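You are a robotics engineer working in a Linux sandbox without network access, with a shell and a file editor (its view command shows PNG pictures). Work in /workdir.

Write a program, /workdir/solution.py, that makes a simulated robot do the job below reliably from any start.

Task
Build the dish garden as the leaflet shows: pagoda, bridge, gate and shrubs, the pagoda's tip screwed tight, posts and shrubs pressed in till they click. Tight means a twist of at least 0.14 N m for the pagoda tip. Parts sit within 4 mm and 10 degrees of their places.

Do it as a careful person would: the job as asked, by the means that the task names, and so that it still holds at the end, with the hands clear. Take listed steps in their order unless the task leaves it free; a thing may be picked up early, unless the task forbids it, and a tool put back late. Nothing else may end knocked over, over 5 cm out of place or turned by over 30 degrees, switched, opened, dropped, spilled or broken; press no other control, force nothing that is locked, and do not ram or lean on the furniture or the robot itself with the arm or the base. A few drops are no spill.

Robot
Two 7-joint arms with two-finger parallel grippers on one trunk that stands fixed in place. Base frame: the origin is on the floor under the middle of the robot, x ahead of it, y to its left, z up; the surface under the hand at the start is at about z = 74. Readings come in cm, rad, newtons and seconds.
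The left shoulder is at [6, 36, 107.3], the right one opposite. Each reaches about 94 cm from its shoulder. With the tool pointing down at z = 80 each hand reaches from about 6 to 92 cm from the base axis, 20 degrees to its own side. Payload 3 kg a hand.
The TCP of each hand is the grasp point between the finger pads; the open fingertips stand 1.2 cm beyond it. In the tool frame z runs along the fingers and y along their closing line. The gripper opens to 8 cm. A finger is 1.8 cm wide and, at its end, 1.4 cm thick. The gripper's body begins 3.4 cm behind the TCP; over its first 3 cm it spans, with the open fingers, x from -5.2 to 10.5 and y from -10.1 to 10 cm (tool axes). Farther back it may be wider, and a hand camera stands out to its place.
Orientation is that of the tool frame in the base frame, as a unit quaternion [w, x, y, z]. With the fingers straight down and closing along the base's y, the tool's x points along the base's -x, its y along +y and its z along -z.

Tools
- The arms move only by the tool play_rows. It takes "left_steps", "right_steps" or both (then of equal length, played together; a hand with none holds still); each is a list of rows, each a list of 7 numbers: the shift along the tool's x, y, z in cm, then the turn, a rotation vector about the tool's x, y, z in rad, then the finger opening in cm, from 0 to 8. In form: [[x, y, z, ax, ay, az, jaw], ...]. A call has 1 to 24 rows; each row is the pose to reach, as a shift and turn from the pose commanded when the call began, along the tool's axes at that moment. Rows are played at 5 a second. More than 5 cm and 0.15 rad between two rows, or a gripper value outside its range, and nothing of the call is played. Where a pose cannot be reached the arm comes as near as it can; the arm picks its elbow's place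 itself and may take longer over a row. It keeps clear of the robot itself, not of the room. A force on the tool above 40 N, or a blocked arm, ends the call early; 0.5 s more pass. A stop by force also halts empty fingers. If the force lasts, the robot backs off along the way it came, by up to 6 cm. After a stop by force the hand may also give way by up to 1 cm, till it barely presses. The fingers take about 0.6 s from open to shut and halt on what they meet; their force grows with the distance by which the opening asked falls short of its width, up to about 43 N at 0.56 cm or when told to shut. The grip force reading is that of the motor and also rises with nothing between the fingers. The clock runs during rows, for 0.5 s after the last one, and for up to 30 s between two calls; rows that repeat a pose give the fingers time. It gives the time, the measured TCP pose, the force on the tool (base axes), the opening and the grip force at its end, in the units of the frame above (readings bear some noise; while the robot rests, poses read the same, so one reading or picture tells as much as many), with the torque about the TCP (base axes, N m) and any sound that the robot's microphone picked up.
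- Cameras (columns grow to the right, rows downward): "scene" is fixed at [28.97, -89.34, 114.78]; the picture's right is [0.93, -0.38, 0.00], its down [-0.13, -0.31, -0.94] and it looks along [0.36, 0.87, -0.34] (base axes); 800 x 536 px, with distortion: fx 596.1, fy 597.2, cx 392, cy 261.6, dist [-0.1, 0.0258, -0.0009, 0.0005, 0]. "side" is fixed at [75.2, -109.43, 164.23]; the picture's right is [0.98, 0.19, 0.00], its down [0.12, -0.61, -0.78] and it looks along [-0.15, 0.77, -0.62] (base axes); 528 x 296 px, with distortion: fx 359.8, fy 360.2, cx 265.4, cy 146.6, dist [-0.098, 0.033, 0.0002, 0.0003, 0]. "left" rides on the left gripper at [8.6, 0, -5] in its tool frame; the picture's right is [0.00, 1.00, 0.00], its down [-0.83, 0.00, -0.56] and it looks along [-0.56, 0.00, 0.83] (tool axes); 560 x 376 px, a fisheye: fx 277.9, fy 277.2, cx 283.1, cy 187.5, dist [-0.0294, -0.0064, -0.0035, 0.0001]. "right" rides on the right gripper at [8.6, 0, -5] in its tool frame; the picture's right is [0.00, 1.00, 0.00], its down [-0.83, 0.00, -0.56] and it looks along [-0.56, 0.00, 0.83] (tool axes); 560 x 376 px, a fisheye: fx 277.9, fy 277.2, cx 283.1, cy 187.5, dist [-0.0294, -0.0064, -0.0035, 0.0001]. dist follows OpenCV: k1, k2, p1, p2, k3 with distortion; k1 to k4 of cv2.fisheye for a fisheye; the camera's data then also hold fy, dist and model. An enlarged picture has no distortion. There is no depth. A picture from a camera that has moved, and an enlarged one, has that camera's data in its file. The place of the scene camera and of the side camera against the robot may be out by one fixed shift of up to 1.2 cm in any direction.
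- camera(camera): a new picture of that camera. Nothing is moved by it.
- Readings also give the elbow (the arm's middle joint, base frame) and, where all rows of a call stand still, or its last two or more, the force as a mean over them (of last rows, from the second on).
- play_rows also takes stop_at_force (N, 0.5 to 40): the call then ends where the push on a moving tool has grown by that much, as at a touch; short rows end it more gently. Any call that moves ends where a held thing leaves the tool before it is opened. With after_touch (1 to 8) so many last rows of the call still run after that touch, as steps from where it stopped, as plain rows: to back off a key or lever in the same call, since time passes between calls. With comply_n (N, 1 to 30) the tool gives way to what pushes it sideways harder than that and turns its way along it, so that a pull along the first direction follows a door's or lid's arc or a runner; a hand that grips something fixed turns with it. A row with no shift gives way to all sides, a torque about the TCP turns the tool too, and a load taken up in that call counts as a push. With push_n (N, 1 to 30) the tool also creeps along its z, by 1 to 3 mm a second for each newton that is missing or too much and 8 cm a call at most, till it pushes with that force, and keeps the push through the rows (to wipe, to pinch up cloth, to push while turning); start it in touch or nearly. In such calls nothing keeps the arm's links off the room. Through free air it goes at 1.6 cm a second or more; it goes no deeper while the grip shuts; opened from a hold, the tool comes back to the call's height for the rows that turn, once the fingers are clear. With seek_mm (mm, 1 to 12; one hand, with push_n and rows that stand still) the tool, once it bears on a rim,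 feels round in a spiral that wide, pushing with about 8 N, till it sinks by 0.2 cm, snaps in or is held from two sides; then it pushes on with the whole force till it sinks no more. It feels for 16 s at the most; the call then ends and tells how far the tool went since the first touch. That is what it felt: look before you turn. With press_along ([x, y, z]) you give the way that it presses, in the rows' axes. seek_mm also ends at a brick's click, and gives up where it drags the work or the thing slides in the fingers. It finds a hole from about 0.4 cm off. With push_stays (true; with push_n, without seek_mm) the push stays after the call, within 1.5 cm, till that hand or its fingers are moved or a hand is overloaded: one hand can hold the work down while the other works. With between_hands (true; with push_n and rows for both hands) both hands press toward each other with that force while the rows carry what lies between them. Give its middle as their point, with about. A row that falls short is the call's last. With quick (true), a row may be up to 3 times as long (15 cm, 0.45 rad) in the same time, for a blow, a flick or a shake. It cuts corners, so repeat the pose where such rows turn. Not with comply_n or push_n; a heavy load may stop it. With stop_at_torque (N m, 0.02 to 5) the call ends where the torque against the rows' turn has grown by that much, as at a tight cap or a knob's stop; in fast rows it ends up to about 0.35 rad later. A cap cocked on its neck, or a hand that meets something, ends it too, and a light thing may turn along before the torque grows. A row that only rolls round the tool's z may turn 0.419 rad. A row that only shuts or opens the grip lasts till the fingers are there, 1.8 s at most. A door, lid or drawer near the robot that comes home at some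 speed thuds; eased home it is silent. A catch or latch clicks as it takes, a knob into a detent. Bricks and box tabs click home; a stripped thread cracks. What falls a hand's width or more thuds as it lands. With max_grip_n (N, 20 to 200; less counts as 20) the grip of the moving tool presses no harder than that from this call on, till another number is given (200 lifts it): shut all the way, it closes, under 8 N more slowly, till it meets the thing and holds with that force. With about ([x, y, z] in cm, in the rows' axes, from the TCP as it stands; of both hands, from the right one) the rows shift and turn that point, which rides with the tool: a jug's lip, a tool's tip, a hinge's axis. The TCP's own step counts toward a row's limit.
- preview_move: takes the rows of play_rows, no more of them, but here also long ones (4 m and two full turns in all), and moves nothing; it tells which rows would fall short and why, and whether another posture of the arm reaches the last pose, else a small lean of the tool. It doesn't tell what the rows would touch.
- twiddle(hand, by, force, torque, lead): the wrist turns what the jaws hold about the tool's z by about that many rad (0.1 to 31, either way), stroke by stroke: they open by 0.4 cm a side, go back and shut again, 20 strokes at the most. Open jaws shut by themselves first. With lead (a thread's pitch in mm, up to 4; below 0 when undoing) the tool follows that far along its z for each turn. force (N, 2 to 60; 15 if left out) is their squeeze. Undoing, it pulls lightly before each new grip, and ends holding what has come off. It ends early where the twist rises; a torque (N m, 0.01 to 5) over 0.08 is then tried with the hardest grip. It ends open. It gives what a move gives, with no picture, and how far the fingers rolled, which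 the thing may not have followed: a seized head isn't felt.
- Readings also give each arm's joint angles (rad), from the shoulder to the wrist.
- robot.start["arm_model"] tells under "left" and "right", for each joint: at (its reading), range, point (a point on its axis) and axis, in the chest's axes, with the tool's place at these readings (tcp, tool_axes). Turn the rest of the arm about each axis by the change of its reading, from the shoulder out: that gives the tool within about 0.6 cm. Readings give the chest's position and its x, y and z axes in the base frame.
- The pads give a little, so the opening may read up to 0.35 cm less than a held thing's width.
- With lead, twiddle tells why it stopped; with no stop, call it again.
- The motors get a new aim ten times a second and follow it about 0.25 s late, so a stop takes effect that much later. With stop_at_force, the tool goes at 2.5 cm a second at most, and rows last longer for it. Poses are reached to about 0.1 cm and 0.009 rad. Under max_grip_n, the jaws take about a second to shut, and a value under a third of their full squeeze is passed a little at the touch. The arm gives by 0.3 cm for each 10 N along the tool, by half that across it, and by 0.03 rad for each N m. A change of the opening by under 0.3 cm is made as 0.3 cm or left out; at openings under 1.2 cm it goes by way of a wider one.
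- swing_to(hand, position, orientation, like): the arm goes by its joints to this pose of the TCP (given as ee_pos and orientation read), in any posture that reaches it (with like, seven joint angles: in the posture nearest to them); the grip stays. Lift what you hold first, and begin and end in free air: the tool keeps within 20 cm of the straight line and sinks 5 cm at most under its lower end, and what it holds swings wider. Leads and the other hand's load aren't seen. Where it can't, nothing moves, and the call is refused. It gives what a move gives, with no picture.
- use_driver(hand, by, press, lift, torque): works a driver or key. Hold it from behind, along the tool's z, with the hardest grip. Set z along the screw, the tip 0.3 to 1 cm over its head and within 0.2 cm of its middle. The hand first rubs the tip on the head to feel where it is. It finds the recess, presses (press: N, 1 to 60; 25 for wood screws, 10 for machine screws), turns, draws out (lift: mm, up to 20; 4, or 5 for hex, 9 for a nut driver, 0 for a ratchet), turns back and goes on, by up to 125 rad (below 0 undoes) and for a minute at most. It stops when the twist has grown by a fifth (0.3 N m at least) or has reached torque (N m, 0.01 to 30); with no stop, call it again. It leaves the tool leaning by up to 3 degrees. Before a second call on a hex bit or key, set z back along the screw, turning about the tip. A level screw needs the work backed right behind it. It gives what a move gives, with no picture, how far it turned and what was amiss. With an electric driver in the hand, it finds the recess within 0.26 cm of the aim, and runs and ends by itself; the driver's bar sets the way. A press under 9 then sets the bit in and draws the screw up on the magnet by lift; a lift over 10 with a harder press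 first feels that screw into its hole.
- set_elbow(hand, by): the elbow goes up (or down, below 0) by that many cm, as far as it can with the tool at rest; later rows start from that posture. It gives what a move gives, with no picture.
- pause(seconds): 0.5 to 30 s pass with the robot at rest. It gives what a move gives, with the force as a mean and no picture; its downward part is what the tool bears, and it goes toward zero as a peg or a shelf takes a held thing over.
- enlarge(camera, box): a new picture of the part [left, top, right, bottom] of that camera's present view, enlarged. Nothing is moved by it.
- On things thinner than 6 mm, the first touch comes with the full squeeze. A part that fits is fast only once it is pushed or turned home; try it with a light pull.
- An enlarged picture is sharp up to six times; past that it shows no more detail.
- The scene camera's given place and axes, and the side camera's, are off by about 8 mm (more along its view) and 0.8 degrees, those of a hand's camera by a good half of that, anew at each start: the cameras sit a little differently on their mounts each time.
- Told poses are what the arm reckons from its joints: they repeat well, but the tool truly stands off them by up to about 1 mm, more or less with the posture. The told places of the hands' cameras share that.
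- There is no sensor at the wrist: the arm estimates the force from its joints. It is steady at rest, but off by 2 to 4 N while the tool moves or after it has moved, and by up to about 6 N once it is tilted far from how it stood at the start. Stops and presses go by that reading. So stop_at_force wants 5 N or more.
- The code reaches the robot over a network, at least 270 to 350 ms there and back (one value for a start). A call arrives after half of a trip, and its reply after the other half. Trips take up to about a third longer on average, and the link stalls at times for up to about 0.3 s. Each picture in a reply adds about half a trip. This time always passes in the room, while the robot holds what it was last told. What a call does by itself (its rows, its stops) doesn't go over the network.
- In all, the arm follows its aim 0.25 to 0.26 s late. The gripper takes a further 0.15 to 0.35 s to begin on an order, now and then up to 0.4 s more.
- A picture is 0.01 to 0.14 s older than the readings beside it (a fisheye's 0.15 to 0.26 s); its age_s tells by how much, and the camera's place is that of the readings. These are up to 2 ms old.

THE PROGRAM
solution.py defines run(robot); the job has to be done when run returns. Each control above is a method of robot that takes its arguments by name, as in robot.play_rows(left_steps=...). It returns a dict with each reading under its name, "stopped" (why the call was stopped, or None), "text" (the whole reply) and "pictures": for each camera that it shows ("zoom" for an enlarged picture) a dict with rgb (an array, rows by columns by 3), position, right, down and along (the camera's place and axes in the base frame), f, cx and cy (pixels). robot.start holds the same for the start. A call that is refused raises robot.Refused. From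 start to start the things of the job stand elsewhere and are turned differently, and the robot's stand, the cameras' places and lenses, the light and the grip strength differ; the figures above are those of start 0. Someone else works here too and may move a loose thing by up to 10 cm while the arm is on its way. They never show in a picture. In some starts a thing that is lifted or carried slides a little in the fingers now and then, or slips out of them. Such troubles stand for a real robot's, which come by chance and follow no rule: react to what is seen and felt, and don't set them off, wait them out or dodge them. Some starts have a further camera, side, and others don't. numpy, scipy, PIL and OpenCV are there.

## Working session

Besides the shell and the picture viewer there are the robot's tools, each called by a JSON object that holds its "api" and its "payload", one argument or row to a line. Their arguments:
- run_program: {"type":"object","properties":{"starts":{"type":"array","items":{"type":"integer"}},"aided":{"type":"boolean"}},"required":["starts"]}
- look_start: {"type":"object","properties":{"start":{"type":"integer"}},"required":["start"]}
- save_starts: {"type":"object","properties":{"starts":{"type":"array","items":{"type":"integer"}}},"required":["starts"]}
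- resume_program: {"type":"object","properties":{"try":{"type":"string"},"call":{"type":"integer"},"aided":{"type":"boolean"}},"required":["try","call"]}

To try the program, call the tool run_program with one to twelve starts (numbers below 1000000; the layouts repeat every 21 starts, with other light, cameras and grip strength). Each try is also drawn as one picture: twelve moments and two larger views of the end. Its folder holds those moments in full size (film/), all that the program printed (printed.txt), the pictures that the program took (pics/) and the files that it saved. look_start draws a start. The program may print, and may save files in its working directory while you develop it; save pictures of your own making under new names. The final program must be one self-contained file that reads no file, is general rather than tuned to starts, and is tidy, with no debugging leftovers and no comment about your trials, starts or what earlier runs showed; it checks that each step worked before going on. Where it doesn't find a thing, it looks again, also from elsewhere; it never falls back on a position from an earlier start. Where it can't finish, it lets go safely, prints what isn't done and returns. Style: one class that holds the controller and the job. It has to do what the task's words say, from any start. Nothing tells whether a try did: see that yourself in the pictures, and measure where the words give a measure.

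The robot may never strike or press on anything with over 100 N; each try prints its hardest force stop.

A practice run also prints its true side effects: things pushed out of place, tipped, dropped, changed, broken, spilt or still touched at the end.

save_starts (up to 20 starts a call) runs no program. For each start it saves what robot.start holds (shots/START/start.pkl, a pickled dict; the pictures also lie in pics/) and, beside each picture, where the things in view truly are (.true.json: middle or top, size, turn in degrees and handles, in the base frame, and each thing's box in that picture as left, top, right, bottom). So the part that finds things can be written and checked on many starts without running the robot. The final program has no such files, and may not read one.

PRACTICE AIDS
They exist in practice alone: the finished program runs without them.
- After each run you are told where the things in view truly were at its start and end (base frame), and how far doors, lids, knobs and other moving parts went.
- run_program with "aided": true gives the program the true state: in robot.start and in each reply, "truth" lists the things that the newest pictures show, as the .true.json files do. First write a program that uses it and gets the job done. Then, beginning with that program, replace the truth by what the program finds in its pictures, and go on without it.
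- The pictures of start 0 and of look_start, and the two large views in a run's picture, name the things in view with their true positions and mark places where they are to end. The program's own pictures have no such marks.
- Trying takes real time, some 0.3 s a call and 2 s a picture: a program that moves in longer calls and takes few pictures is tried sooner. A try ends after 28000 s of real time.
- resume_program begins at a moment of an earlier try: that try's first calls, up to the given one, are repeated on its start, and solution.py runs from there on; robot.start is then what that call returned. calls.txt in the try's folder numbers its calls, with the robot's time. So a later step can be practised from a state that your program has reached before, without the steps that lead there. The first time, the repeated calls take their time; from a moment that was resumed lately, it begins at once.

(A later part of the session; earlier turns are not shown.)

```bash
cd /workdir && cat p3_vision.py p6_finder.py
```

```text
# ----------------------------------------------------------------------------------- vision

EDGE_GAIN = 2.5


def project(view, points):
    x, y, z = ((np.atleast_2d(points) - view.T[:3, 3]) @ view.T[:3, :3]).T
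    if view.lens == "fisheye":
        r = np.hypot(x, y) + 1e-9
        t = np.minimum(np.arctan2(r, z), 1.4)
        scale = t * np.polyval([*view.dist[::-1], 1], t * t) / r
    else:
        scale = 1 / np.maximum(z, 1e-3)
    return np.c_[view.cx + view.fx * x * scale, view.cy + view.fy * y * scale]


def sample(image, uv):
    """The picture's values at any array of pixel positions."""
    rows = uv.reshape(-1, 2).astype(np.float32)
    rows = np.r_[rows, np.zeros((-len(rows) % 256, 2), np.float32)].reshape(-1, 256, 2)
    values = cv2.remap(image, rows, None, cv2.INTER_LINEAR, borderMode=cv2.BORDER_REPLICATE)
    return values.reshape(-1, *image.shape[2:])[:uv.size // 2].reshape(*uv.shape[:-1], *image.shape[2:])


def hidden(eye, points, solids, depth=0.03):
    """Which points lie behind one of the convex solids as seen from the eye."""
    out = np.zeros(len(points), bool)
    rays = (points - eye).T
    for planes in solids:
        room = planes[:, 3] - depth - planes[:, :3] @ eye
        rate = planes[:, :3] @ rays
        cross = room[:, None] / np.where(np.abs(rate) < 1e-9, 1e-9, rate)
        out |= np.where(rate < 0, cross, 0).max(0, initial=0) < np.where(rate >= 0, cross, 1).min(0, initial=1)
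    return out


def in_sight(view, points, margin=4):
    uv = project(view, points)
    ahead = unit(points - view.T[:3, 3]) @ view.T[:3, 2] > 0.45
    inside = ((uv >= margin) & (uv < np.array(view.rgb.shape[1::-1]) - margin)).all(1)
    return ahead & inside & ~hidden(view.T[:3, 3], points, view.screens, -0.1)


def outline(view, shape, T):
    """The edges of a model that the view should show: points, pixels and normals in the picture."""
    eye = carry(inv(T), view.T[:3, 3])
    sight = unit(eye - shape.points)
    a, b = (shape.face_a * sight).sum(1), (shape.face_b * sight).sum(1)
    rim = (a > 0) != (b > 0)
    index = np.flatnonzero(np.where(shape.soft, rim, np.maximum(a, b) > 0.08))
    index = index[np.abs((shape.along[index] * sight[index]).sum(1)) < 0.97]
    index = index[~hidden(eye, shape.points[index], shape.solids)]
    index = index[in_sight(view, carry(T, shape.points[index]))]
    points = carry(T, shape.points[index])
    uv = project(view, points)
    along = unit(project(view, points + 0.01 * shape.along[index] @ T[:3, :3].T) - uv)
    return SimpleNamespace(index=index, points=points, uv=uv, normal=along[:, ::-1] * [1, -1], rim=rim[index])


def find_edges(view, shape, T, reach):
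    """For each expected edge point, how far off the nearest strong edge lies (reach is in cm)."""
    seen = outline(view, shape, T)
    seen.slope = np.stack([((project(view, seen.points + 0.01 * e) - seen.uv) * seen.normal).sum(1) * 100
                           for e in np.eye(3)], 1)
    seen.miss = seen.weight = seen.found = seen.sharp = np.zeros(len(seen.index))
    if len(seen.index) == 0:
        return seen
    scale = np.linalg.norm(seen.slope, axis=1)
    slack = shape.slack[seen.index] * scale
    window = np.maximum(np.maximum(reach * scale, slack * 1.5), 1.5)
    half = min(2.0 * window.max(), 70)
    offsets = np.linspace(-half, half, 2 * int(half) + 1 if half > 12 else 49)
    line = seen.uv[:, None] + offsets[:, None] * seen.normal[:, None]
    tangent = (seen.normal[:, ::-1] * [1, -1])[:, None]
    profile = sum(sample(view.smooth, line + k * tangent) for k in (-1.5, 0, 1.5)) / 3
    step = offsets[1] - offsets[0]
    level = ndimage.uniform_filter1d(profile.mean(2), 2 * int(8 / step) + 1, axis=1)
    change = np.linalg.norm(np.gradient(profile, step, axis=1), axis=2)
    strength = change / np.sqrt(level + 10) * EDGE_GAIN
    left, mid, right = change[:, :-2], change[:, 1:-1], change[:, 2:]
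    merit = np.sqrt(strength[:, 1:-1]) * np.exp(-0.5 * (offsets[1:-1] / window[:, None]) ** 2)
    best = np.where((mid >= left) & (mid >= right), merit, 0).argmax(1)
    rows = np.arange(len(best))
    l, m, r = left[rows, best], mid[rows, best], right[rows, best]
    seen.miss = offsets[best + 1] + step * np.clip(0.5 * (l - r) / np.minimum(l - 2 * m + r, -1e-6), -1, 1)
    strength = strength[rows, best + 1]
    close = np.abs(seen.miss) < np.maximum(1.3, 0.05 * scale) + slack
    seen.found, seen.sharp = close * strength.clip(0, 1), close * strength ** 2 / (strength ** 2 + 4)
    sure = strength ** 2 / (strength ** 2 + 1) * min(1, 40 / len(best))
    seen.weight = sure / (1 + (seen.miss / (0.5 * window)) ** 2) ** 2 / (1 + (0.03 * scale) ** 2 + slack ** 2)
    return seen


def narrowing(reach):
    return [r for r in (1.2, 0.8, 0.8, 0.5, 0.5, 0.3, 0.3, 0.2, 0.2, 0.12, 0.12, 0.07, 0.07, 0.04, 0.04) if r <= reach]


def fit(views, shape, T, spread, reach=0.3, axes=np.eye(3)):
    """Move a model onto the edges in the views.

    spread tells how far it may shift (cm) and turn (degrees) along the three given axes. A small
    thing's size in a picture tells little, so each view may put it a bit nearer or farther.
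    Returns the pose and the share of its edges that were found.
    """
    prior = 1 / (np.array(spread, float) * np.repeat([1, np.pi / 180], 3) + 1e-6) ** 2
    total, share = np.zeros(6), 0.0
    for window in narrowing(reach):
        middle = carry(T, shape.middle)
        H, b, found, expected = np.diag(prior), -prior * total, 0.0, 0
        for view in views:
            seen = find_edges(view, shape, T, window)
            if len(seen.index):
                J = np.c_[seen.slope @ axes, np.cross(seen.points - middle, seen.slope) @ axes]
                growth = seen.slope @ (middle - view.T[:3, 3]) * 0.05 / shape.radius
                shared = seen.weight * growth / np.sqrt(1 + seen.weight @ growth ** 2)
                H = H + J.T @ (J * seen.weight[:, None]) - np.outer(shared @ J, shared @ J)
                b = b + J.T @ (seen.weight * seen.miss) - (shared @ J) * (shared @ seen.miss)
                worth = np.where(shape.slack[seen.index] > 0, 0.25, 1)
                found, expected = found + worth @ seen.found, expected + worth.sum()
        step = np.linalg.solve(H, b)
        total += step
        T = pose(middle + axes @ step[:3], axes @ step[3:]) @ pose(-middle) @ T
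        share = found / max(expected, 25)
    return T, share


def sharpness(views, shape, T):
    """How strongly the views show a model's edges at T, from 0 to 1."""
    seen = [find_edges(view, shape, T, 0.04) for view in views]
    worth = [np.where(shape.slack[s.index] > 0, 0.25, 1) for s in seen]
    return np.mean([w @ s.sharp / max(w.sum(), 25) for s, w in zip(seen, worth)])


def evidence(views, shape, T):
    """How much more strongly the edges show at T than just beside it."""
    beside = 0.3 * np.array([(1, 1, 1), (1, -1, -1), (-1, 1, -1), (-1, -1, 1)])
    return sharpness(views, shape, T) - np.mean([sharpness(views, shape, moved(T, by)) for by in beside])


def best_fit(views, shape, guesses, *limits):
    """The sharpest of the fits from several guesses; the first guess is the likeliest."""
    fits = [fit(views, shape, T, *limits)[0] for T in guesses]
    return fits[np.argmax([sharpness(views, shape, T) + 0.015 * (T is fits[0]) for T in fits])]


def edge_maps(view, blur):
    """Edge strength for eight directions, widened so that a coarse search finds it."""
    image = cv2.GaussianBlur(view.smooth, (0, 0), max(0.4 * blur, 0.5))
    gx, gy = (cv2.Sobel(image, cv2.CV_32F, *d) / 8 for d in ((1, 0), (0, 1)))
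    norm = EDGE_GAIN * max(0.5 * blur, 1) / np.sqrt(cv2.blur(image.mean(2), (9, 9)) + 10)
    maps = np.array([np.linalg.norm(gx * np.cos(a) + gy * np.sin(a), axis=2) * norm
                     for a in np.arange(8, dtype=np.float32) * np.float32(np.pi / 8)])
    maps = np.maximum(maps - 0.8 * np.roll(maps, 4, 0), 0)
    return np.array([cv2.GaussianBlur(m / (m + 1.5), (0, 0), max(0.5 * blur, 0.5)) for m in maps])


def search(view, shape, guesses, radius, keep=3):
    """Slide each guessed pose over the picture, level and within radius, and keep the best few."""
    middle = carry(guesses[0], shape.middle)
    scale = view.fx / np.linalg.norm(middle - view.T[:3, 3])
    pitch = max(radius / 8, 1.5 / scale)
    maps = edge_maps(view, pitch * scale)
    grid = np.array([(x, y, 0) for x, y in itertools.product(np.arange(-radius, radius + 1e-6, pitch), repeat=2)])
    slides = project(view, middle + grid) - project(view, middle)
    results = []
    for T in guesses:
        seen = outline(view, shape, T)
        if len(seen.index) < 12:
            continue
        pick = slice(None, None, 1 + len(seen.index) // 160)
        bins = np.round(np.arctan2(seen.normal[pick, 1], seen.normal[pick, 0]) * 8 / np.pi).astype(int) % 8
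        uv = np.round(seen.uv[pick] + slides[:, None]).astype(int)
        weights = np.where(seen.rim[pick], 1.0, 0.6)
        values = maps[bins, uv[..., 1].clip(0, maps.shape[1] - 1), uv[..., 0].clip(0, maps.shape[2] - 1)]
        scores = values @ weights / weights.sum()
        results.append((scores.max(), moved(T, grid[scores.argmax()])))
    return [T for _, T in sorted(results, key=lambda r: -r[0])[:keep]]


def calibrate(views, sightings, shape, T):
    """Fit a model's pose, and each hand camera's place on its mount, to views from several sides.

    sightings are the poses at which the single views show the model. The rows of the state are
    small poses: the model, the two cameras, and each view's own error.
    """
    spread = np.array([(2, 2, 0.03, 0.1, 0.1, 5)] + [(0.5, 0.5, 0.9, 0.5, 0.5, 0.5)] * 2 + [[0.04] * 6] * len(views))
    spread *= np.repeat([1, np.pi / 180], 3)
    state = np.zeros_like(spread)
    for k, (view, seen) in enumerate(zip(views, sightings)):
        error = inv(view.told) @ T @ inv(seen) @ view.T
        state[3 + k] = np.r_[error[:3, 3], rotvec_of(error)]
    for window in narrowing(0.2):
        H, b = np.diag(spread.ravel() ** -2), -(state / spread ** 2).ravel()
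        fitted = T @ pose(*state[0].reshape(2, 3))
        for k, view in enumerate(views):
            camera = 1 + HANDS.index(view.name)
            view.T = view.told @ pose(*(state[camera] + state[3 + k]).reshape(2, 3))
            seen = find_edges(view, shape, fitted, window)
            J = np.zeros((len(seen.index), *state.shape))
            for rows, F, sign in (([0], fitted, 1), ([camera, 3 + k], view.T, -1)):
                levers = np.cross(seen.points - F[:3, 3], seen.slope)
                J[:, rows] = sign * np.c_[seen.slope @ F[:3, :3], levers @ F[:3, :3]][:, None]
            J = J.reshape(len(J), state.size)
            H, b = H + J.T @ (J * seen.weight[:, None]), b + J.T @ (seen.weight * seen.miss)
        state += np.linalg.solve(H, b).reshape(state.shape)
    fitted, *eyes = (pose(*row.reshape(2, 3)) for row in state[:3])
    return T @ fitted, eyes


def make_view(picture, correction=np.eye(4), white=None, name=None):
    T = frame(picture["position"], [picture[k] for k in ("right", "down", "along")])
    rgb = np.asarray(picture["rgb"])
    return SimpleNamespace(T=T @ correction, told=T, rgb=rgb, screens=[], white=white, name=name,
                           smooth=cv2.GaussianBlur(rgb.astype(np.float32), (0, 0), 0.9),
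                           fx=picture["f"], fy=picture.get("fy", picture["f"]),
                           cx=picture["cx"] - 0.3, cy=picture["cy"] - 0.3,
                           lens=picture.get("model", "pinhole"), dist=picture.get("dist"))


# ---------------------------------------------------------------------------------- finding

def rays(view, uv):
    """The directions in which pixels look."""
    flat_uv = (np.asarray(uv, float) - (view.cx, view.cy)) / (view.fx, view.fy)
    seen = np.linalg.norm(flat_uv, axis=-1, keepdims=True) + 1e-9
    slope = seen
    if view.lens == "fisheye":
        for _ in range(6):
            slope = np.minimum(seen / np.polyval([*view.dist[::-1], 1], slope ** 2), 1.3)
        slope = np.tan(slope)
    return unit(np.concatenate([flat_uv * slope / seen, np.ones_like(seen)], -1)) @ view.T[:3, :3].T


def on_level(view, uv, z):
    """Where the rays of pixels meet the level z."""
    direction, eye = rays(view, uv), view.T[:3, 3]
    return eye + direction * (z - eye[2]) / np.minimum(direction[..., 2:], -0.05)


def colour_masks(image, white):
    logs = np.log((image + 4) / (white + 4))
    red, blue, light = logs[..., 0] - logs[..., 1], logs[..., 2] - logs[..., 1], logs.mean(2)
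    neutral = np.maximum(np.abs(red), np.abs(blue)) < 0.1
    shade = light - ndimage.maximum_filter(np.where(neutral, light, -1).clip(-0.35, 0.1), image.shape[0] // 4)
    crimson = (red > 0.8) & (blue > 0.01)
    return {"red": (red > 0.47) & ~crimson, "crimson": crimson,
            "leaf": (red < -0.25) & (blue < -0.72), "pond": (red < -0.45) & (blue > 0.15),
            "lawn": (red < -0.17) & (blue < -0.25), "brass": (np.abs(red - 0.19) < 0.3) & (blue < -0.56),
            "wood": (np.abs(red - 0.3) < 0.17) & (np.abs(blue + 0.41) < 0.16),
            "dark": (np.abs(red - 0.14) < 0.21) & (np.abs(blue + 0.09) < 0.17)
            & (shade < np.where(np.minimum(red, -blue) > 0.07, -0.25, -0.42))}


def colour_map(view, shrink=1, level=TABLE + 0.5):
    """The view at a coarser pitch: a mask for each colour, and where nothing known hides the level."""
    image = cv2.resize(view.smooth, None, fx=1 / shrink, fy=1 / shrink, interpolation=cv2.INTER_AREA)
    pixels = (np.stack(np.meshgrid(*map(np.arange, image.shape[1::-1])), -1) + 0.5) * shrink - 0.5
    ground = on_level(view, pixels, level)
    covered = hidden(view.T[:3, 3], ground[::2, ::2].reshape(-1, 3), view.screens, -0.15)
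    free = ~covered.reshape(ground[::2, ::2].shape[:2]).repeat(2, 0).repeat(2, 1)[:len(image), :image.shape[1]]
    return SimpleNamespace(masks=colour_masks(image, view.white), free=free, shrink=shrink, pixels=pixels, ground=ground)


def blobs(view, colour, smallest, largest, within):
    """The middle pixels of the patches of a colour whose area on the table (cm²) is in the given range."""
    chart = view.chart
    mask = chart.masks[colour] & chart.free & within
    area = np.abs(np.cross(*np.gradient(chart.ground, axis=(0, 1)))[..., 2])
    labels, count = ndimage.label(ndimage.binary_closing(mask) | mask)
    sizes = ndimage.sum(area, labels, np.arange(count) + 1)
    return [np.average(chart.pixels[labels == k + 1], 0, area[labels == k + 1])
            for k in np.argsort(-sizes) if smallest < sizes[k] < largest]


def match(view, paint, middle, guesses, radius):
    """Slide each guessed pose over the picture by up to radius (cm) till its colours fit best.

    Returns (score, pose) for each, best first. A score of 1 says that every patch is filled with its
    colour and that the colour ends at the patch's border.
    """
    size = max(np.ptp(np.concatenate([points for _, points in paint]), axis=0))
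    scale = view.fx / np.linalg.norm(carry(guesses[0], middle) - view.T[:3, 3])
    chart = colour_map(view, max(1.0, scale * max(size / 60, 0.1)), carry(guesses[0], middle)[2])
    scale /= chart.shrink
    band, slide = 2 * int(max(0.35, size / 20) * scale) + 1, int(radius * scale)
    margin = int((size + 2) * scale) + slide
    colours = {colour for colour, _ in paint if colour in chart.masks}
    maps = {c: np.pad(np.where(chart.free, chart.masks[c], 0.3).astype(np.float32), margin, constant_values=0.3)
            for c in colours}
    results = []
    for T in guesses:
        pieces = sorted(((c, carry(T, points)) for c, points in paint),
                        key=lambda piece: -np.linalg.norm(piece[1].mean(0) - view.T[:3, 3]) if len(paint) > 2 else 0)
        outlines = [(project(view, points) + 0.5) / chart.shrink - 0.5 + margin for _, points in pieces]
        low = np.floor(np.concatenate(outlines).min(0)).astype(int) - band
        high = np.ceil(np.concatenate(outlines).max(0)).astype(int) + band
        if (low < slide).any() or (high + slide > np.array(chart.free.shape[::-1]) + 2 * margin).any():
            continue
        canvas = np.zeros((high - low)[::-1], np.uint8)
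        for (colour, _), points in zip(pieces, outlines):
            cv2.fillConvexPoly(canvas, cv2.convexHull(np.round((points - low) * 16).astype(np.int32)),
                               1 + sorted(colours).index(colour) if colour in colours else 99, shift=4)
        scores, total = np.zeros((2 * slide + 1,) * 2, np.float32), 1e-6
        for index, colour in enumerate(sorted(colours)):
            inside = canvas == index + 1
            around = cv2.dilate(inside.astype(np.uint8), np.ones((band, band), np.uint8)).astype(bool) & ~inside
            if inside.any():
                stencil = (inside / inside.sum() - around / around.sum()).astype(np.float32)
                window = maps[colour][low[1] - slide:high[1] + slide, low[0] - slide:high[0] + slide]
                scores += np.sqrt(inside.sum()) * cv2.matchTemplate(window, stencil, cv2.TM_CCORR)
                total += np.sqrt(inside.sum())
        _, score, _, best = cv2.minMaxLoc(scores)
        point = carry(T, middle)
        found = on_level(view, project(view, point)[0] + (np.array(best) - slide) * chart.shrink, point[2])
        results.append((score / total, moved(T, found - point)))
    return sorted(results, key=lambda result: -result[0])


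def likeness(view, kind, T):
    """How well the colours in the view agree with a part at T, from 0 to 1."""
    return max([0.0] + [score for score, _ in match(view, kind.paint, kind.shape.middle, [T], 0)])


def filled(view, kind, T):
    """The share of a part's visible body at T that has the part's colour."""
    points, masks = carry(T, kind.core), colour_masks(view.smooth, view.white)
    mask = masks["red"] | masks["crimson"] if kind.colour in ("red", "crimson") else masks[kind.colour]
    points = points[in_sight(view, points)]
    return sample(mask.astype(np.float32), project(view, points)).mean() if len(points) > 10 else 0.0


def poses_at(view, uv, kind, rest, floor):
    """The poses in which a part could lie on the floor in the given way, its middle seen at the pixel uv."""
    R = resting(kind, rest)
    span = 360 // kind.turns if abs(rest[2, 2]) > 0.95 else 360
    x, y, _ = on_level(view, uv, floor + centre(kind, R)[2])
    return [flat(x, y, floor, yaw) @ R for yaw in np.arange(0, span, 15 if kind.radius < 3.5 else 9)]


def refine(view, kind, T, trust=0.0):
    """Measure a resting part that lies near T: (merit, pose). With trust, its colours count for less."""
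    middle = centre(kind, T)
    turned = [pose(middle) @ turn(Z, a) @ pose(-middle) @ T for a in range(-18, 19, 6)]
    best = (0.0, T)
    for attempt in range(2):
        for guess in search(view, kind.shape, turned, 1.3, 2) if attempt else [T]:
            found, share = fit([view], kind.shape, guess, (0.5, 0.5, 0.02, 0.3, 0.3, 8), 0.3)
            best = max(best, (min(1.0, trust + 1.25 * likeness(view, kind, found)) * share, found), key=lambda b: b[0])
        if best[0] > 0.85:
            break
    return best


def identify(view, uv, kind, floors, fallen=False):
    """The best reading of the view as a part of this kind near the pixel uv: (merit, pose).

    floors(point, doubt) gives the levels on which something within doubt of a point may lie.
    """
    best = (0.0, None)
    rests = kind.rests if fallen else kind.rests[:1 + kind.round]
    for floor, rest in itertools.product(floors(on_level(view, uv, TABLE + 2), 2.5), rests):
        ranked = match(view, kind.paint, kind.shape.middle, poses_at(view, uv, kind, rest, floor), 1 + kind.radius / 3)
        tried = []
        for score, T in ranked:
            if score < max(0.35, ranked[0][0] - 0.12, best[0] - 0.25) or len(tried) == 2:
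                break
            if all(twist(nearest_alike(kind, T, other), other) > 25 for other in tried):
                tried.append(T)
                merit, T = refine(view, kind, T)
                if floor in floors(centre(kind, T), 0.0):
                    best = max(best, (merit - 0.04 * (rest is not rests[0]), T), key=lambda b: b[0])
    return best


def screens_in(view, boxes):
    """The solids of those boxes that may show in the view."""
    field = np.degrees(np.arctan(np.hypot(*view.rgb.shape[:2]) / 2 / view.fx)) if view.lens == "pinhole" else 90
    solids = []
    for B, half, margin in boxes:
        toward, size = B[:3, 3] - view.T[:3, 3], np.linalg.norm(half + margin)
        if angle(toward, view.T[:3, 2]) < field + np.degrees(np.arcsin(min(1, size / np.linalg.norm(toward)))):
            solids.append(box_solid(B, half, margin))
    return solids


def table_colour(view):
    points = np.array([(x, y, TABLE) for x in range(40, 58, 2) for y in range(-44, 45, 3)])
    return np.median(sample(view.smooth, project(view, points[in_sight(view, points)])), 0)


def on_table(points, wall):
    return (np.abs(points[..., 0] - 65) < 41) & (points[..., 1] > -64) & (points[..., 1] < wall)


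def find_board(views, kind, colour, level, wall):
    """The pose of the dish or the rack in wide views, or None."""
    best = (0.35, None)
    for view in views:
        for uv in blobs(view, colour, 150, 1200, on_table(view.chart.ground, wall)):
            x, y, _ = on_level(view, uv, TABLE + level)
            guesses = [flat(x, y, TABLE, yaw) for yaw in range(0, 360, 6)]
            for score, T in match(view, kind.paint, Z * level, guesses, 5)[:1]:
                T, share = fit([view], kind.shape, T, (1, 1, 0.05, 0.1, 0.1, 4), 0.8)
                best = max(best, (score * share, T), key=lambda b: b[0])
    return best[1]


def sight_dish(view, T):
    """The dish's pose as one view shows it, and the share of its edges that were found.

    The lawn's border is fitted first, since the double edge of the rim can mislead.
    """
    masks = colour_masks(view.smooth, view.white)
    green = cv2.GaussianBlur(200 * (masks["lawn"] | masks["pond"]).astype(np.float32), (0, 0), 1.5)
    green = SimpleNamespace(**{**vars(view), "smooth": green[..., None]})
    T = (match(view, DISH.paint, Z * LAWN, [T], 4) + [(0, T)])[0][1]
    guesses = [fit([green], LAWN_BORDER, T, (1, 1, 1, 0.6, 0.6, 1.5), 0.8)[0], T]
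    return max((fit([view], DISH.shape, guess, (0.5,) * 6, reach) for guess in guesses for reach in (0.2, 0.5)),
               key=lambda found: found[1])


def find_leaflet(views, dish):
    """The pose of the leaflet, which stands behind the dish, or None."""
    guesses = [flat(dish[0, 3] + x, dish[1, 3] + y, TABLE, yaw)
               for x in (12, 17, 22, 27) for y in range(-12, 13, 6) for yaw in range(-99, -80, 3)]
    fits = [fit(views, LEAFLET.shape, T, (2, 2, 0.05, 0.1, 0.1, 4), 1.2)
            for view in views for T in search(view, LEAFLET.shape, guesses, 3, 2)]
    return max(fits + [(None, 0.6)], key=lambda found: found[1])[0]


def find_wall(views):
    """Where the bare table ends on the left."""
    ys = np.arange(45, 76, 0.5)
    grid = np.array([[(x, y, TABLE) for x in range(40, 96, 2)] for y in ys])
    wood = seen = 0
    for view in views:
        visible = in_sight(view, grid.reshape(-1, 3), 12).reshape(grid.shape[:2])
        colour = np.log((sample(view.smooth, project(view, grid.reshape(-1, 3))) + 4) / (view.white + 4))
        wood = wood + (visible & (colour[:, 0] - colour[:, 2] > 0.3).reshape(visible.shape)).sum(1)
        seen = seen + visible.sum(1)
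    return ys[np.argmax(np.append(wood[:-1] > 0.6 * seen[:-1], True))]
```

```bash
cd /workdir && cat p5_kinds.py x_log.py
```

```text
# ------------------------------------------------------------------------------------ parts

def make_kind(shapes, colours, boxes, turns, holds=(), rests=(), rough=(), step=0.1, squeeze=25):
    """What is known of a kind of part.

    colours: one for each solid; turns: its symmetry about z;
    rests: the turns in which it can lie, the first being the one in which it is laid down;
    holds: where the jaws can take it, each as a closing axis, a width and a point.
    """
    corners = [np.unique([end for edge in edges for end in edge[:2]], axis=0)
               for edges, solids in [*shapes, *rough] if solids]
    shape, hull = model(shapes, step, rough), np.concatenate(corners)
    paint = list(zip(itertools.cycle(colours.split()), corners))
    colour = max((np.ptp(points, axis=0).prod(), c) for c, points in paint if c != "stone" or not holds)[1]
    grid = np.stack(np.meshgrid(*np.linspace(hull.min(0) + 0.15, hull.max(0) - 0.15, 13).T), -1).reshape(-1, 3)
    core = grid[np.any([(grid @ s[:, :3].T < s[:, 3] - 0.06).all(1) for s in shape.solids], 0)]
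    return SimpleNamespace(shape=shape, hull=hull, core=core, paint=paint, colour=colour, boxes=boxes, turns=turns,
                           round=turns > 4, holds=holds, rests=rests, squeeze=squeeze, proof=0.6 if turns > 4 else 0.72,
                           radius=shape.radius)


UPRIGHT, ON_SIDE, ON_FLANK, UPSIDE_DOWN = np.eye(4), turn(Y, 90), turn(X, 90), turn(Y, 180)


def storey_kind(width, height):
    return make_kind(storey_shapes(width, 0, height), "red", [box(width, width, 0, height)], 4,
                     [(Y, width, Z * 1.3), (Y, width, Z * 0.5), (Z, height, Z * height / 2)],
                     [UPRIGHT, ON_SIDE, UPSIDE_DOWN])


def roof_kind(width, ridge, height):
    return make_kind(roof_shapes(width, ridge, height), "dark", [box(width, width, 0, 0.9), box(ridge, ridge, 0, height)],
                     4, [(Y, width, Z * 1.0), (Z, height, Z * height / 2)], [UPRIGHT, ON_SIDE, UPSIDE_DOWN])


def shrub_kind(colour):
    holds = [(turn(X, a)[:3, 1], 3.8, Z * 3.1) for a in (0, 30, -30, 55, -55)] + [(Y, 1.2, Z * 0.2)]
    return make_kind(shrub_shapes(), "brass dark " + colour,
                     [box(0, 0, 3.1, 3.1, margin=1.9), box(0, 0, -0.7, 1.5, margin=0.5)], 24, holds,
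                     [ON_SIDE, turn(Y, 101), UPSIDE_DOWN], crown_shapes())


KINDS = {
    "plinth": make_kind(plinth_shapes(), "stone red", [box(4.8, 4.8, 0, 1.4), box(3.6, 3.6, 1.4, 3.4)], 4,
                        [(Y, 3.6, Z * 3.5), (Y, 4.8, Z * 0.7), (Z, 3.4, Z * 1.7)],
                        [UPRIGHT, turn(Y, 106.7), ON_SIDE, UPSIDE_DOWN]),
    "large roof": roof_kind(5.8, 3.6, 2.1),
    "large storey": storey_kind(3.1, 1.8),
    "medium roof": roof_kind(4.7, 2.8, 1.9),
    "small storey": storey_kind(2.3, 1.6),
    "small roof": roof_kind(3.6, 2.0, 1.7),
    "tip": make_kind(tip_shapes(), "brass", [box(2.0, 2.0, 0, 1.3), box(1.2, 1.2, 1.3, 3.6)], 12,
                     [(Y, 2.1, Z * 1.3), (Y, 2.1, Z * 1.6)], [ON_SIDE, UPRIGHT, turn(Y, 104)]),
    "deck": make_kind(deck_shapes(), "wood", [box(10, 5, 0, 1.5), box(6, 5, 0, 2.4)], 2,
                      [(Y, 5.0, (x, 0, 1.6)) for x in (0, 2, -2)] + [(Z, 2.3, (x, 0, 1.2)) for x in (1.5, -1.5)],
                      [UPRIGHT, ON_FLANK, UPSIDE_DOWN]),
    "railing": make_kind(railing_shapes(), "red", [box(8.1, 0.5, 1.6, 4.0), box(4.6, 0.5, 0, 1.6)], 2,
                         [(Y, 0.5, (x, 0, 3.2)) for x in (0, 1.8, -1.8)] + [(Z, 4.1, (x, 0, 2.0)) for x in (1.2, -1.2)],
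                         [ON_FLANK, UPRIGHT]),
    "red shrub": shrub_kind("crimson"),
    "green shrub": shrub_kind("leaf"),
    "post": make_kind(post_shapes(), "brass dark red brass", [box(1.5, 1.5, 0, 6.63), box(0.6, 0.6, -1.2, 7.73)], 24,
                      [(Y, 1.5, Z * 4.9), (Y, 1.5, Z * 5.8), (Y, 1.5, Z * 1.6)], [ON_SIDE], squeeze=200),
    "lintel": make_kind(lintel_shapes(), "dark", [box(10.4, 2.0, 0, 1.4)], 2,
                        [(axis, width, (x, 0, 0.7)) for axis, width in ((Y, 2.0), (Z, 1.4)) for x in (0, 2.2, -2.2)],
                        [UPRIGHT, ON_FLANK]),
}
RACK_PLACES = ([("railing", shift(x, -0.65, 2.0)) for x in (5.5, -5.5)]
               + [("post", shift(x, -7.65, 1.95)) for x in (2, -4)])
DISH = make_kind(dish_shapes(), "stone",
                 [box(30, 20, 0, LAWN), box(0.74, 0.74, LAWN, 15.34, *ROD), box(0.5, 0.5, 15, ROD_TOP, *ROD),
                  *(box(0.6, 20, 0, 3.56, x) for x in (-14.6, 14.6)), *(box(30, 0.6, 0, 3.56, y=y) for y in (-9.6, 9.6)),
                  *(box(1.9, 6.15, LAWN, LAWN + 0.65, BRIDGE[0] + x, BRIDGE[1]) for x in (-4.65, 4.65))], 1, step=0.2)
DISH.paint = [("lawn", oblong(28.6, 18.6, LAWN)), ("pond", oblong(4.0, 11.0, LAWN + 0.01, -1.0, -3.7))]
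LAWN_BORDER = model([drawn(oblong(28.5, 18.5, LAWN + 0.15))], 0.4)
RACK = make_kind(rack_shapes(), "wood", [box(21.05, 20.4, 0, 1.95), *(box(4.6, 1.3, 0, 3.0, x, -0.65) for x in (5.5, -5.5))],
                 1, step=0.4)
RACK.paint += [(colour, carry(T, points)) for name, T in RACK_PLACES for colour, points in KINDS[name].paint
               if colour == "red"]
LEAFLET = make_kind(leaflet_shapes(), "stone", boxes_at(LEAFLET_FACE, [box(42.2, 30.2, -0.3, 0, y=15.1, margin=0.2)])
                    + [box(42.2, 10, 0, 12, y=13), box(300, 10, 0, 80, y=24)], 1, step=0.8)
TILTS = (0, 15, -15, 28, -28, 37, -42, -48, -53)


def leaflet_steps():
    """Each step: the part, its seat in the dish's frame, and from how far above it is threaded on."""
    stack = (("plinth", 3.3), ("large roof", 6.7), ("large storey", 8.8), ("medium roof", 10.6),
             ("small storey", 12.5), ("small roof", 14.1), ("tip", 16.0))
    steps = [(name, shift(*ROD, z), ROD_TOP - z) for name, z in stack]
    steps.append(("deck", shift(*BRIDGE, LAWN), 0.65))
    steps += [("railing", shift(BRIDGE[0], BRIDGE[1] + y, LAWN + 0.9), 1.5) for y in (1.7, -1.7)]
    steps += [(name, shift(*spot, LAWN - 0.05), 1.2)
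              for name, spot in zip(("red shrub", "green shrub", "green shrub"), SHRUB_SOCKETS)]
    steps += [("post", shift(*spot, LAWN - 0.05), 1.2) for spot in POST_SOCKETS]
    steps.append(("lintel", flat(*np.mean(POST_SOCKETS, 0), LAWN + 6.58, 90), 1.1))
    return [SimpleNamespace(name=name, seat=seat, entry=entry, thing=None, hand=None, done=False, tried_seat=False,
                            clicks=name.endswith(("shrub", "post"))) for name, seat, entry in steps]


def alike(kind, T):
    """The poses that look the same as T."""
    return [T @ turn(Z, a) for a in range(0, 360, 360 // kind.turns)]


def nearest_alike(kind, T, near):
    """The pose that looks the same as T and is turned most like near."""
    if kind.round:
        return pose(T[:3, 3]) @ swing(near[:3, 2], T[:3, 2]) @ pose(-near[:3, 3]) @ near
    return min(alike(kind, T), key=lambda A: twist(A, near))


def unrolled(kind, T):
    """For a round part that is not upright, the like pose whose y axis is level."""
    if not kind.round or abs(T[2, 2]) > 0.95:
        return T
    return flat(*T[:3, 3], np.degrees(np.arctan2(T[1, 2], T[0, 2]))) @ turn(Y, angle(Z, T[:3, 2]))


def lowest(kind, T):
    return carry(T, kind.hull)[:, 2].min()


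def centre(kind, T):
    return carry(T, kind.shape.middle)


def resting(kind, rest):
    """The part as it lies in the given way, with its middle over the origin."""
    return pose(-np.r_[centre(kind, rest)[:2], lowest(kind, rest)]) @ rest


def fingertip_drop(P, width):
    """How far the open fingertips reach below the TCP."""
    return np.abs(P[2, :3]) @ (0.9, width / 2 + 2.1, 0) - 1.2 * min(P[2, 2], 0)


def grips_across(kind, T, floor, closing, width, point, cost, firm):
    """Grips that close along one line on a part at T, from both sides and with every tilt."""
    grips = []
    for side, tilt in itertools.product((-1, 1), TILTS):
        P = pose(point)
        across = unit(np.cross(side * closing, -Z))
        P[:3, :3] = np.c_[across, side * closing, np.cross(across, side * closing)] @ turn(Y, -tilt)[:3, :3]
        P[2, 3] = max(P[2, 3], floor + 0.1 + fingertip_drop(P, width))
        grips.append(SimpleNamespace(pose=inv(T) @ P, width=width, cost=cost + 0.005 * abs(tilt), firm=firm))
    poses = [grip.pose for grip in grips]
    fingers = clearance(poses, finger_boxes(width + 0.5), kind.boxes, 0.2) + (not firm) * 0.3
    return [g for g, a, b in zip(grips, fingers, clearance(poses, body_boxes(), kind.boxes, 0.3)) if a > 0 and b > 0.1]


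def firm_grips(kind, T, floor):
    """The ways in which the jaws can take a part at T by its holds, as tool poses in the part's frame."""
    upright = abs(T[2, 2]) > 0.95
    spins = [turn(Z, a) for a in range(0, 180, 360 // kind.turns)] if upright or not kind.round else [UPRIGHT]
    grips = []
    for (index, (axis, width, point)), spin in itertools.product(enumerate(kind.holds), spins):
        closing = (T @ spin)[:3, :3] @ axis
        if abs(closing[2]) < 0.45 and (axis[2] < 1 or spin is spins[0]):
            grips += grips_across(kind, T, floor, closing, width, carry(T @ spin, point), 0.15 * min(index, 2), True)
    return grips


def rough_grips(kind, T, floor):
    """Pinches across the middle of a part from any side; they serve to move it to a better place."""
    middle, grips = carry(T, kind.core.mean(0)), []
    body = carry(T, np.r_[kind.core, kind.hull]) - middle
    for azimuth in range(0, 180, 15):
        closing, sideways = turn(Z, azimuth)[:2, :3]
        span = body[np.abs(body @ sideways) < 1.0] @ closing
        if np.ptp(span) < 6.9:
            point = middle + closing * (span.max() + span.min()) / 2
            grips += grips_across(kind, T, floor, closing, round(np.ptp(span) + 0.3, 1), point, 3 + np.ptp(span) / 2, False)
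    return grips


def set_down_poses(kind, grip):
    """The tool poses that lay a held part down at the origin, and whether it will then lie as it should.

    It may lean a little and tip into place.
    """
    poses = []
    for R in alike(kind, resting(kind, kind.rests[0])):
        P = R @ grip.pose
        tilt = np.degrees(np.arctan2(-P[2, 0], -P[2, 2]))
        if abs(P[2, 1]) < 0.14 and -78 < tilt < 62 and all(angle(P[:3, 2], other[:3, 2]) > 8 for other in poses):
            poses.append(P @ turn(Y, np.clip(tilt - np.clip(tilt, -45, 32), -25, 25)))
    return [moved(P, -Z * min(lowest(kind, P @ inv(grip.pose)), P[2, 3] - fingertip_drop(P, grip.width) - 0.1))
            for P in poses[:2] or [tool_at((0, 0, 0), 0, tilt) for tilt in (0, -30)]], bool(poses)


def meeting_poses(give, take, spots):
    """Poses of a part in mid-air in which its grips give and take come from the left and the right."""
    T = swing(give[:3, 2] - take[:3, 2], -Y) @ pose(-(give + take)[:3, 3] / 2)
    return [flat(*spot, yaw) @ turn(Y, roll) @ T for spot in spots for yaw in (0, 25, -25) for roll in range(0, 360, 24)]


import sys,pickle,time,traceback,copy,os
np.set_printoptions(suppress=True,precision=2,linewidth=220)
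_fit,_identify,_refine,_calibrate=fit,identify,refine,calibrate
G=None
_txt=open('text.txt','w');_out=print;_log=open('log.txt','w')
def print(*a):
    _out(*a,file=_log);_log.flush()
    if str(a[0]).startswith(('Trying','Not done','The dish','END','Trace')): _out(*a)
def rv(T): return np.degrees(rotvec_of(T))
def slim(v):
    d={k:x for k,x in vars(v).items() if k not in('rgb','smooth','chart')};d['png']=cv2.imencode('.png',v.rgb)[1];return d
def keep(tag,views,**meta):
    pickle.dump(dict(views=[slim(v) for v in views],**meta),open('k%04d_%s.pk'%(G.n,tag.replace(' ','_')),'wb'))
def kname(kind): return next((n for n,k in KINDS.items() if k is kind),'?')
def identify(view,uv,kind,floors,fallen=False):
    m,T=_identify(view,uv,kind,floors,fallen)
    if m>.45: print('    ident #%d'%G.n,kname(kind),'%.2f'%m,centre(kind,T),'tilt %.0f'%angle(T[:3,2],Z))
    if getattr(G,'idn',0)!=G.n or m>G.idm: G.idn,G.idm=G.n,m;keep('id',[view],T=T,kind=kname(kind),uv=uv,merit=m)
    return m,T
def refine(view,kind,T,trust=0.):
    if sys._getframe(1).f_code.co_name=='identify': return _refine(view,kind,T)
    m,P=_refine(view,kind,T,trust);print('    confirm #%d'%G.n,kname(kind),'%.2f'%m,'d',centre(kind,P)-centre(kind,T),'%.1f'%twist(P,T));keep('conf',[view],T=P,T0=T,kind=kname(kind));return m,P
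def calibrate(views,S,shape,T):
    D,E=_calibrate(views,S,shape,T);s=np.mean(np.concatenate([find_edges(v,shape,D,.04).found for v in views]));print('calib',len(views),'share %.2f'%s,D[:3,3],'%.2f'%yaw_of(D),[np.r_[e[:3,3],rv(e)] for e in E]);keep('cal',views,T=D,kind='dish');return D,E
class Logged(Gardener):
    def __init__(self,robot):
        global G;G=self;self.n=0;self.truth={};self.all=[];self.t0=time.time();super().__init__(robot)
    def call(self,control,**a):
        self.n+=1;r=super().call(control,**a)
        _txt.write('#%d %s %s\n%s\n'%(self.n,control,{k:v for k,v in a.items() if 'steps' not in k},r['text']));_txt.flush()
        for t in r.get('truth',[]): self.truth[t['name']]=t;self.all.append(t)
        if control not in('camera','enlarge'):
            h=a.get('hand') or ('left' if 'left_steps' in a else 'right')
            if (r['stopped'] and 'changed by as much' not in r['stopped']) or r.get('heard') or control!='play_rows':
                print('      #%d'%self.n,h[0],np.array(r[h+'_ee_pos']),'F',np.array(r[h+'_force']),'w',r[h+'_gripper_width'],'|',(r['stopped'] or '').split('): ')[-1].replace('the force on the tool changed by as much as was','stop')[:48].split(' asked')[0],'|',r.get('heard') or '',*[l for l in r['text'].split('\n') if 'went since' in l or 'rolled' in l])
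        return r
    def view_of(self,camera,picture,skip):
        v=super().view_of(camera,picture,skip);v.n=self.n;return v
    def play(self,hand,poses,jaw=None,**o):
        ok=super().play(hand,poses,jaw,**o)
        if not ok and not self.reply['stopped'] and 'seek_mm' not in o: print('      LAG #%d'%self.n,hand.name,hand.T[:3,3],'%.2f %.1f'%(gap(hand.T,poses[-1]),twist(hand.T,poses[-1])),hand.joints)
        return ok
    def unwind(self,hand): print('    UNWIND',hand.name,hand.T[:3,3],hand.joints);super().unwind(hand)
    def survey(self):
        super().survey();f=lambda T:None if T is None else np.r_[T[:2,3],yaw_of(T)]
        print('survey t',self.reply['t'],'dish',f(self.dish),'rack',f(self.rack),'leaflet',f(self.leaflet),'wall',self.wall)
    def find_parts(self):
        super().find_parts();print('  find_parts #%d'%self.n,[(t.name,t.T is not None and round(t.sure,2)) for t in self.doubtful()]);self.dump('parts')
    def dump(self,tag):
        pickle.dump(dict(dish=self.dish,rack=self.rack,leaflet=self.leaflet,wall=self.wall,things=[(t.name,t.T,t.fell) for t in self.things],steps=[(next((i for i,t in enumerate(self.things) if t is s.thing),None),s.done) for s in self.steps],
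            hands=[dict(T=h.T,joints=h.joints,eye=h.eye,white=h.white,jaw=h.jaw,width=h.width,arm=h.arm,mount=h.mount,firm=h.firm,load=next((i for i,t in enumerate(self.things) if t is h.load),None),grasp=getattr(h,'grasp',None)) for h in self.hands]),open('s%04d_%s.pk'%(self.n,tag),'wb'))
    fails=0;laststep=None
    def advance(self,step):
        self.dump('adv')
        if step is not self.laststep: self.laststep=step;self.fails=0;self.advs=0
        self.advs+=1
        if self.fails>=6 or self.advs>16: raise RuntimeError('debug abort at '+step.name)
        try: super().advance(step)
        except Setback: self.fails+=1;raise
    def plan(self,thing,step):
        t0=time.time();p=super().plan(thing,step);held=any(h.load for h in self.hands)
        tl=lambda P:'%.0f/%.0f'%(np.degrees(np.arctan2(-P[2,0],-P[2,2])),np.degrees(np.arctan2(P[0,1],P[1,1])))
        print('  ' if held else '== #%d t%.0f '%(self.n,self.reply['t'])+step.name,'plan %.2f'%p.cost,*((p.hand.name,'w%.1f'%p.grip.width,tl(thing.T@p.grip.pose),p.then,tl(p.T),p.T[:3,3] if p.then!='seat' else '','' if p.grip.firm else 'ROUGH') if np.isfinite(p.cost) else ()),'%.1fs'%(time.time()-t0));return p
    def close_views(self,hand,step,thing,T):
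        global fit
        out=[]
        def spy(views,shape,B,*a):
            D,s=_fit(views,shape,B,*a);out.append('%s %.2f %s'%(views[0].name[0] if len(views)==1 else 'D',evidence(views,shape,D),(D@inv(B)@T-T)[:3,3]));return D,s
        fit=spy
        try: V=super().close_views(hand,step,thing,T)
        finally:
            fit=_fit;print('    reg',' | '.join(out),'ang %.0f'%angle(*[T[:3,3]-(h.T@h.mount)[:3,3] for h in self.hands]))
        self.V=V;self.B=self.base(step)[2];return V
    def measure_held(self,hand,views):
        T0=hand.load.T;g0=hand.grasp;s=super().measure_held(hand,views);k=hand.load.kind;R=hand.T[:3,:3]
        print('    held #%d'%self.n,s,*['%s %.2f'%(v.name[0],evidence([v],k.shape,hand.load.T)) for v in views],'w',hand.width,'d(tool)',(hand.load.T-T0)[:3,3]@R,rv(hand.grasp@inv(g0)));keep('held',views,T=hand.load.T,T0=T0,kind=hand.load.name,tool=hand.T,B=self.B if views is getattr(self,'V',0) else None);return s
    def lower(self,hand,P,entry):
        n=self.n;h=super().lower(hand,P,entry);print('    lower left %.2f'%h,(hand.T-P)[:2,3],'calls',self.n-n,'F',np.array(self.reply[hand.name+'_force']));return h
    def seek(self,hand,P):
        h=super().seek(hand,P);print('    seek left %.2f'%h,(hand.T-P)[:2,3]);return h
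    def press(self,hand):
        T=hand.T;n=self.n;ok=super().press(hand);print('    press',ok,'calls',self.n-n,(hand.T-T)[:3,3]);return ok
    def inspect(self,hand,step,thing):
        global best_fit
        bf=best_fit;got=[]
        def spy(*a): got.append(bf(*a));return got[-1]
        best_fit=spy
        try: R=super().inspect(hand,step,thing)
        finally: best_fit=bf
        T,goal,k=got[-1],self.goal(step),thing.kind
        print('    check #%d'%self.n,R is not None,'ev %.2f'%evidence(self.V,k.shape,T),'fill',*['%.2f'%filled(v,k,T) for v in self.V],centre(k,T)-centre(k,goal),'%.1f'%twist(T,nearest_alike(k,goal,T)));keep('check',self.V,T=T,T0=goal,kind=thing.name,B=self.B);return R
    def withdraw(self,hand):
        n=self.n;super().withdraw(hand);print('    withdraw',hand.name,self.n-n)
    def lose(self,thing,why,fell=False):
        print('    LOSE #%d'%self.n,thing.name,centre(thing.kind,thing.T));super().lose(thing,why,fell)
def run(robot):
    g=globals().get('Dropper',Logged)(robot)
    try: g.build()
    except RuntimeError as e: print('Trace',e)
    except Exception: print(traceback.format_exc()[-700:].join(['Trace ','']))
    print('END t',g.reply['t'],'calls',g.n,'real %.0f'%(time.time()-g.t0))
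```

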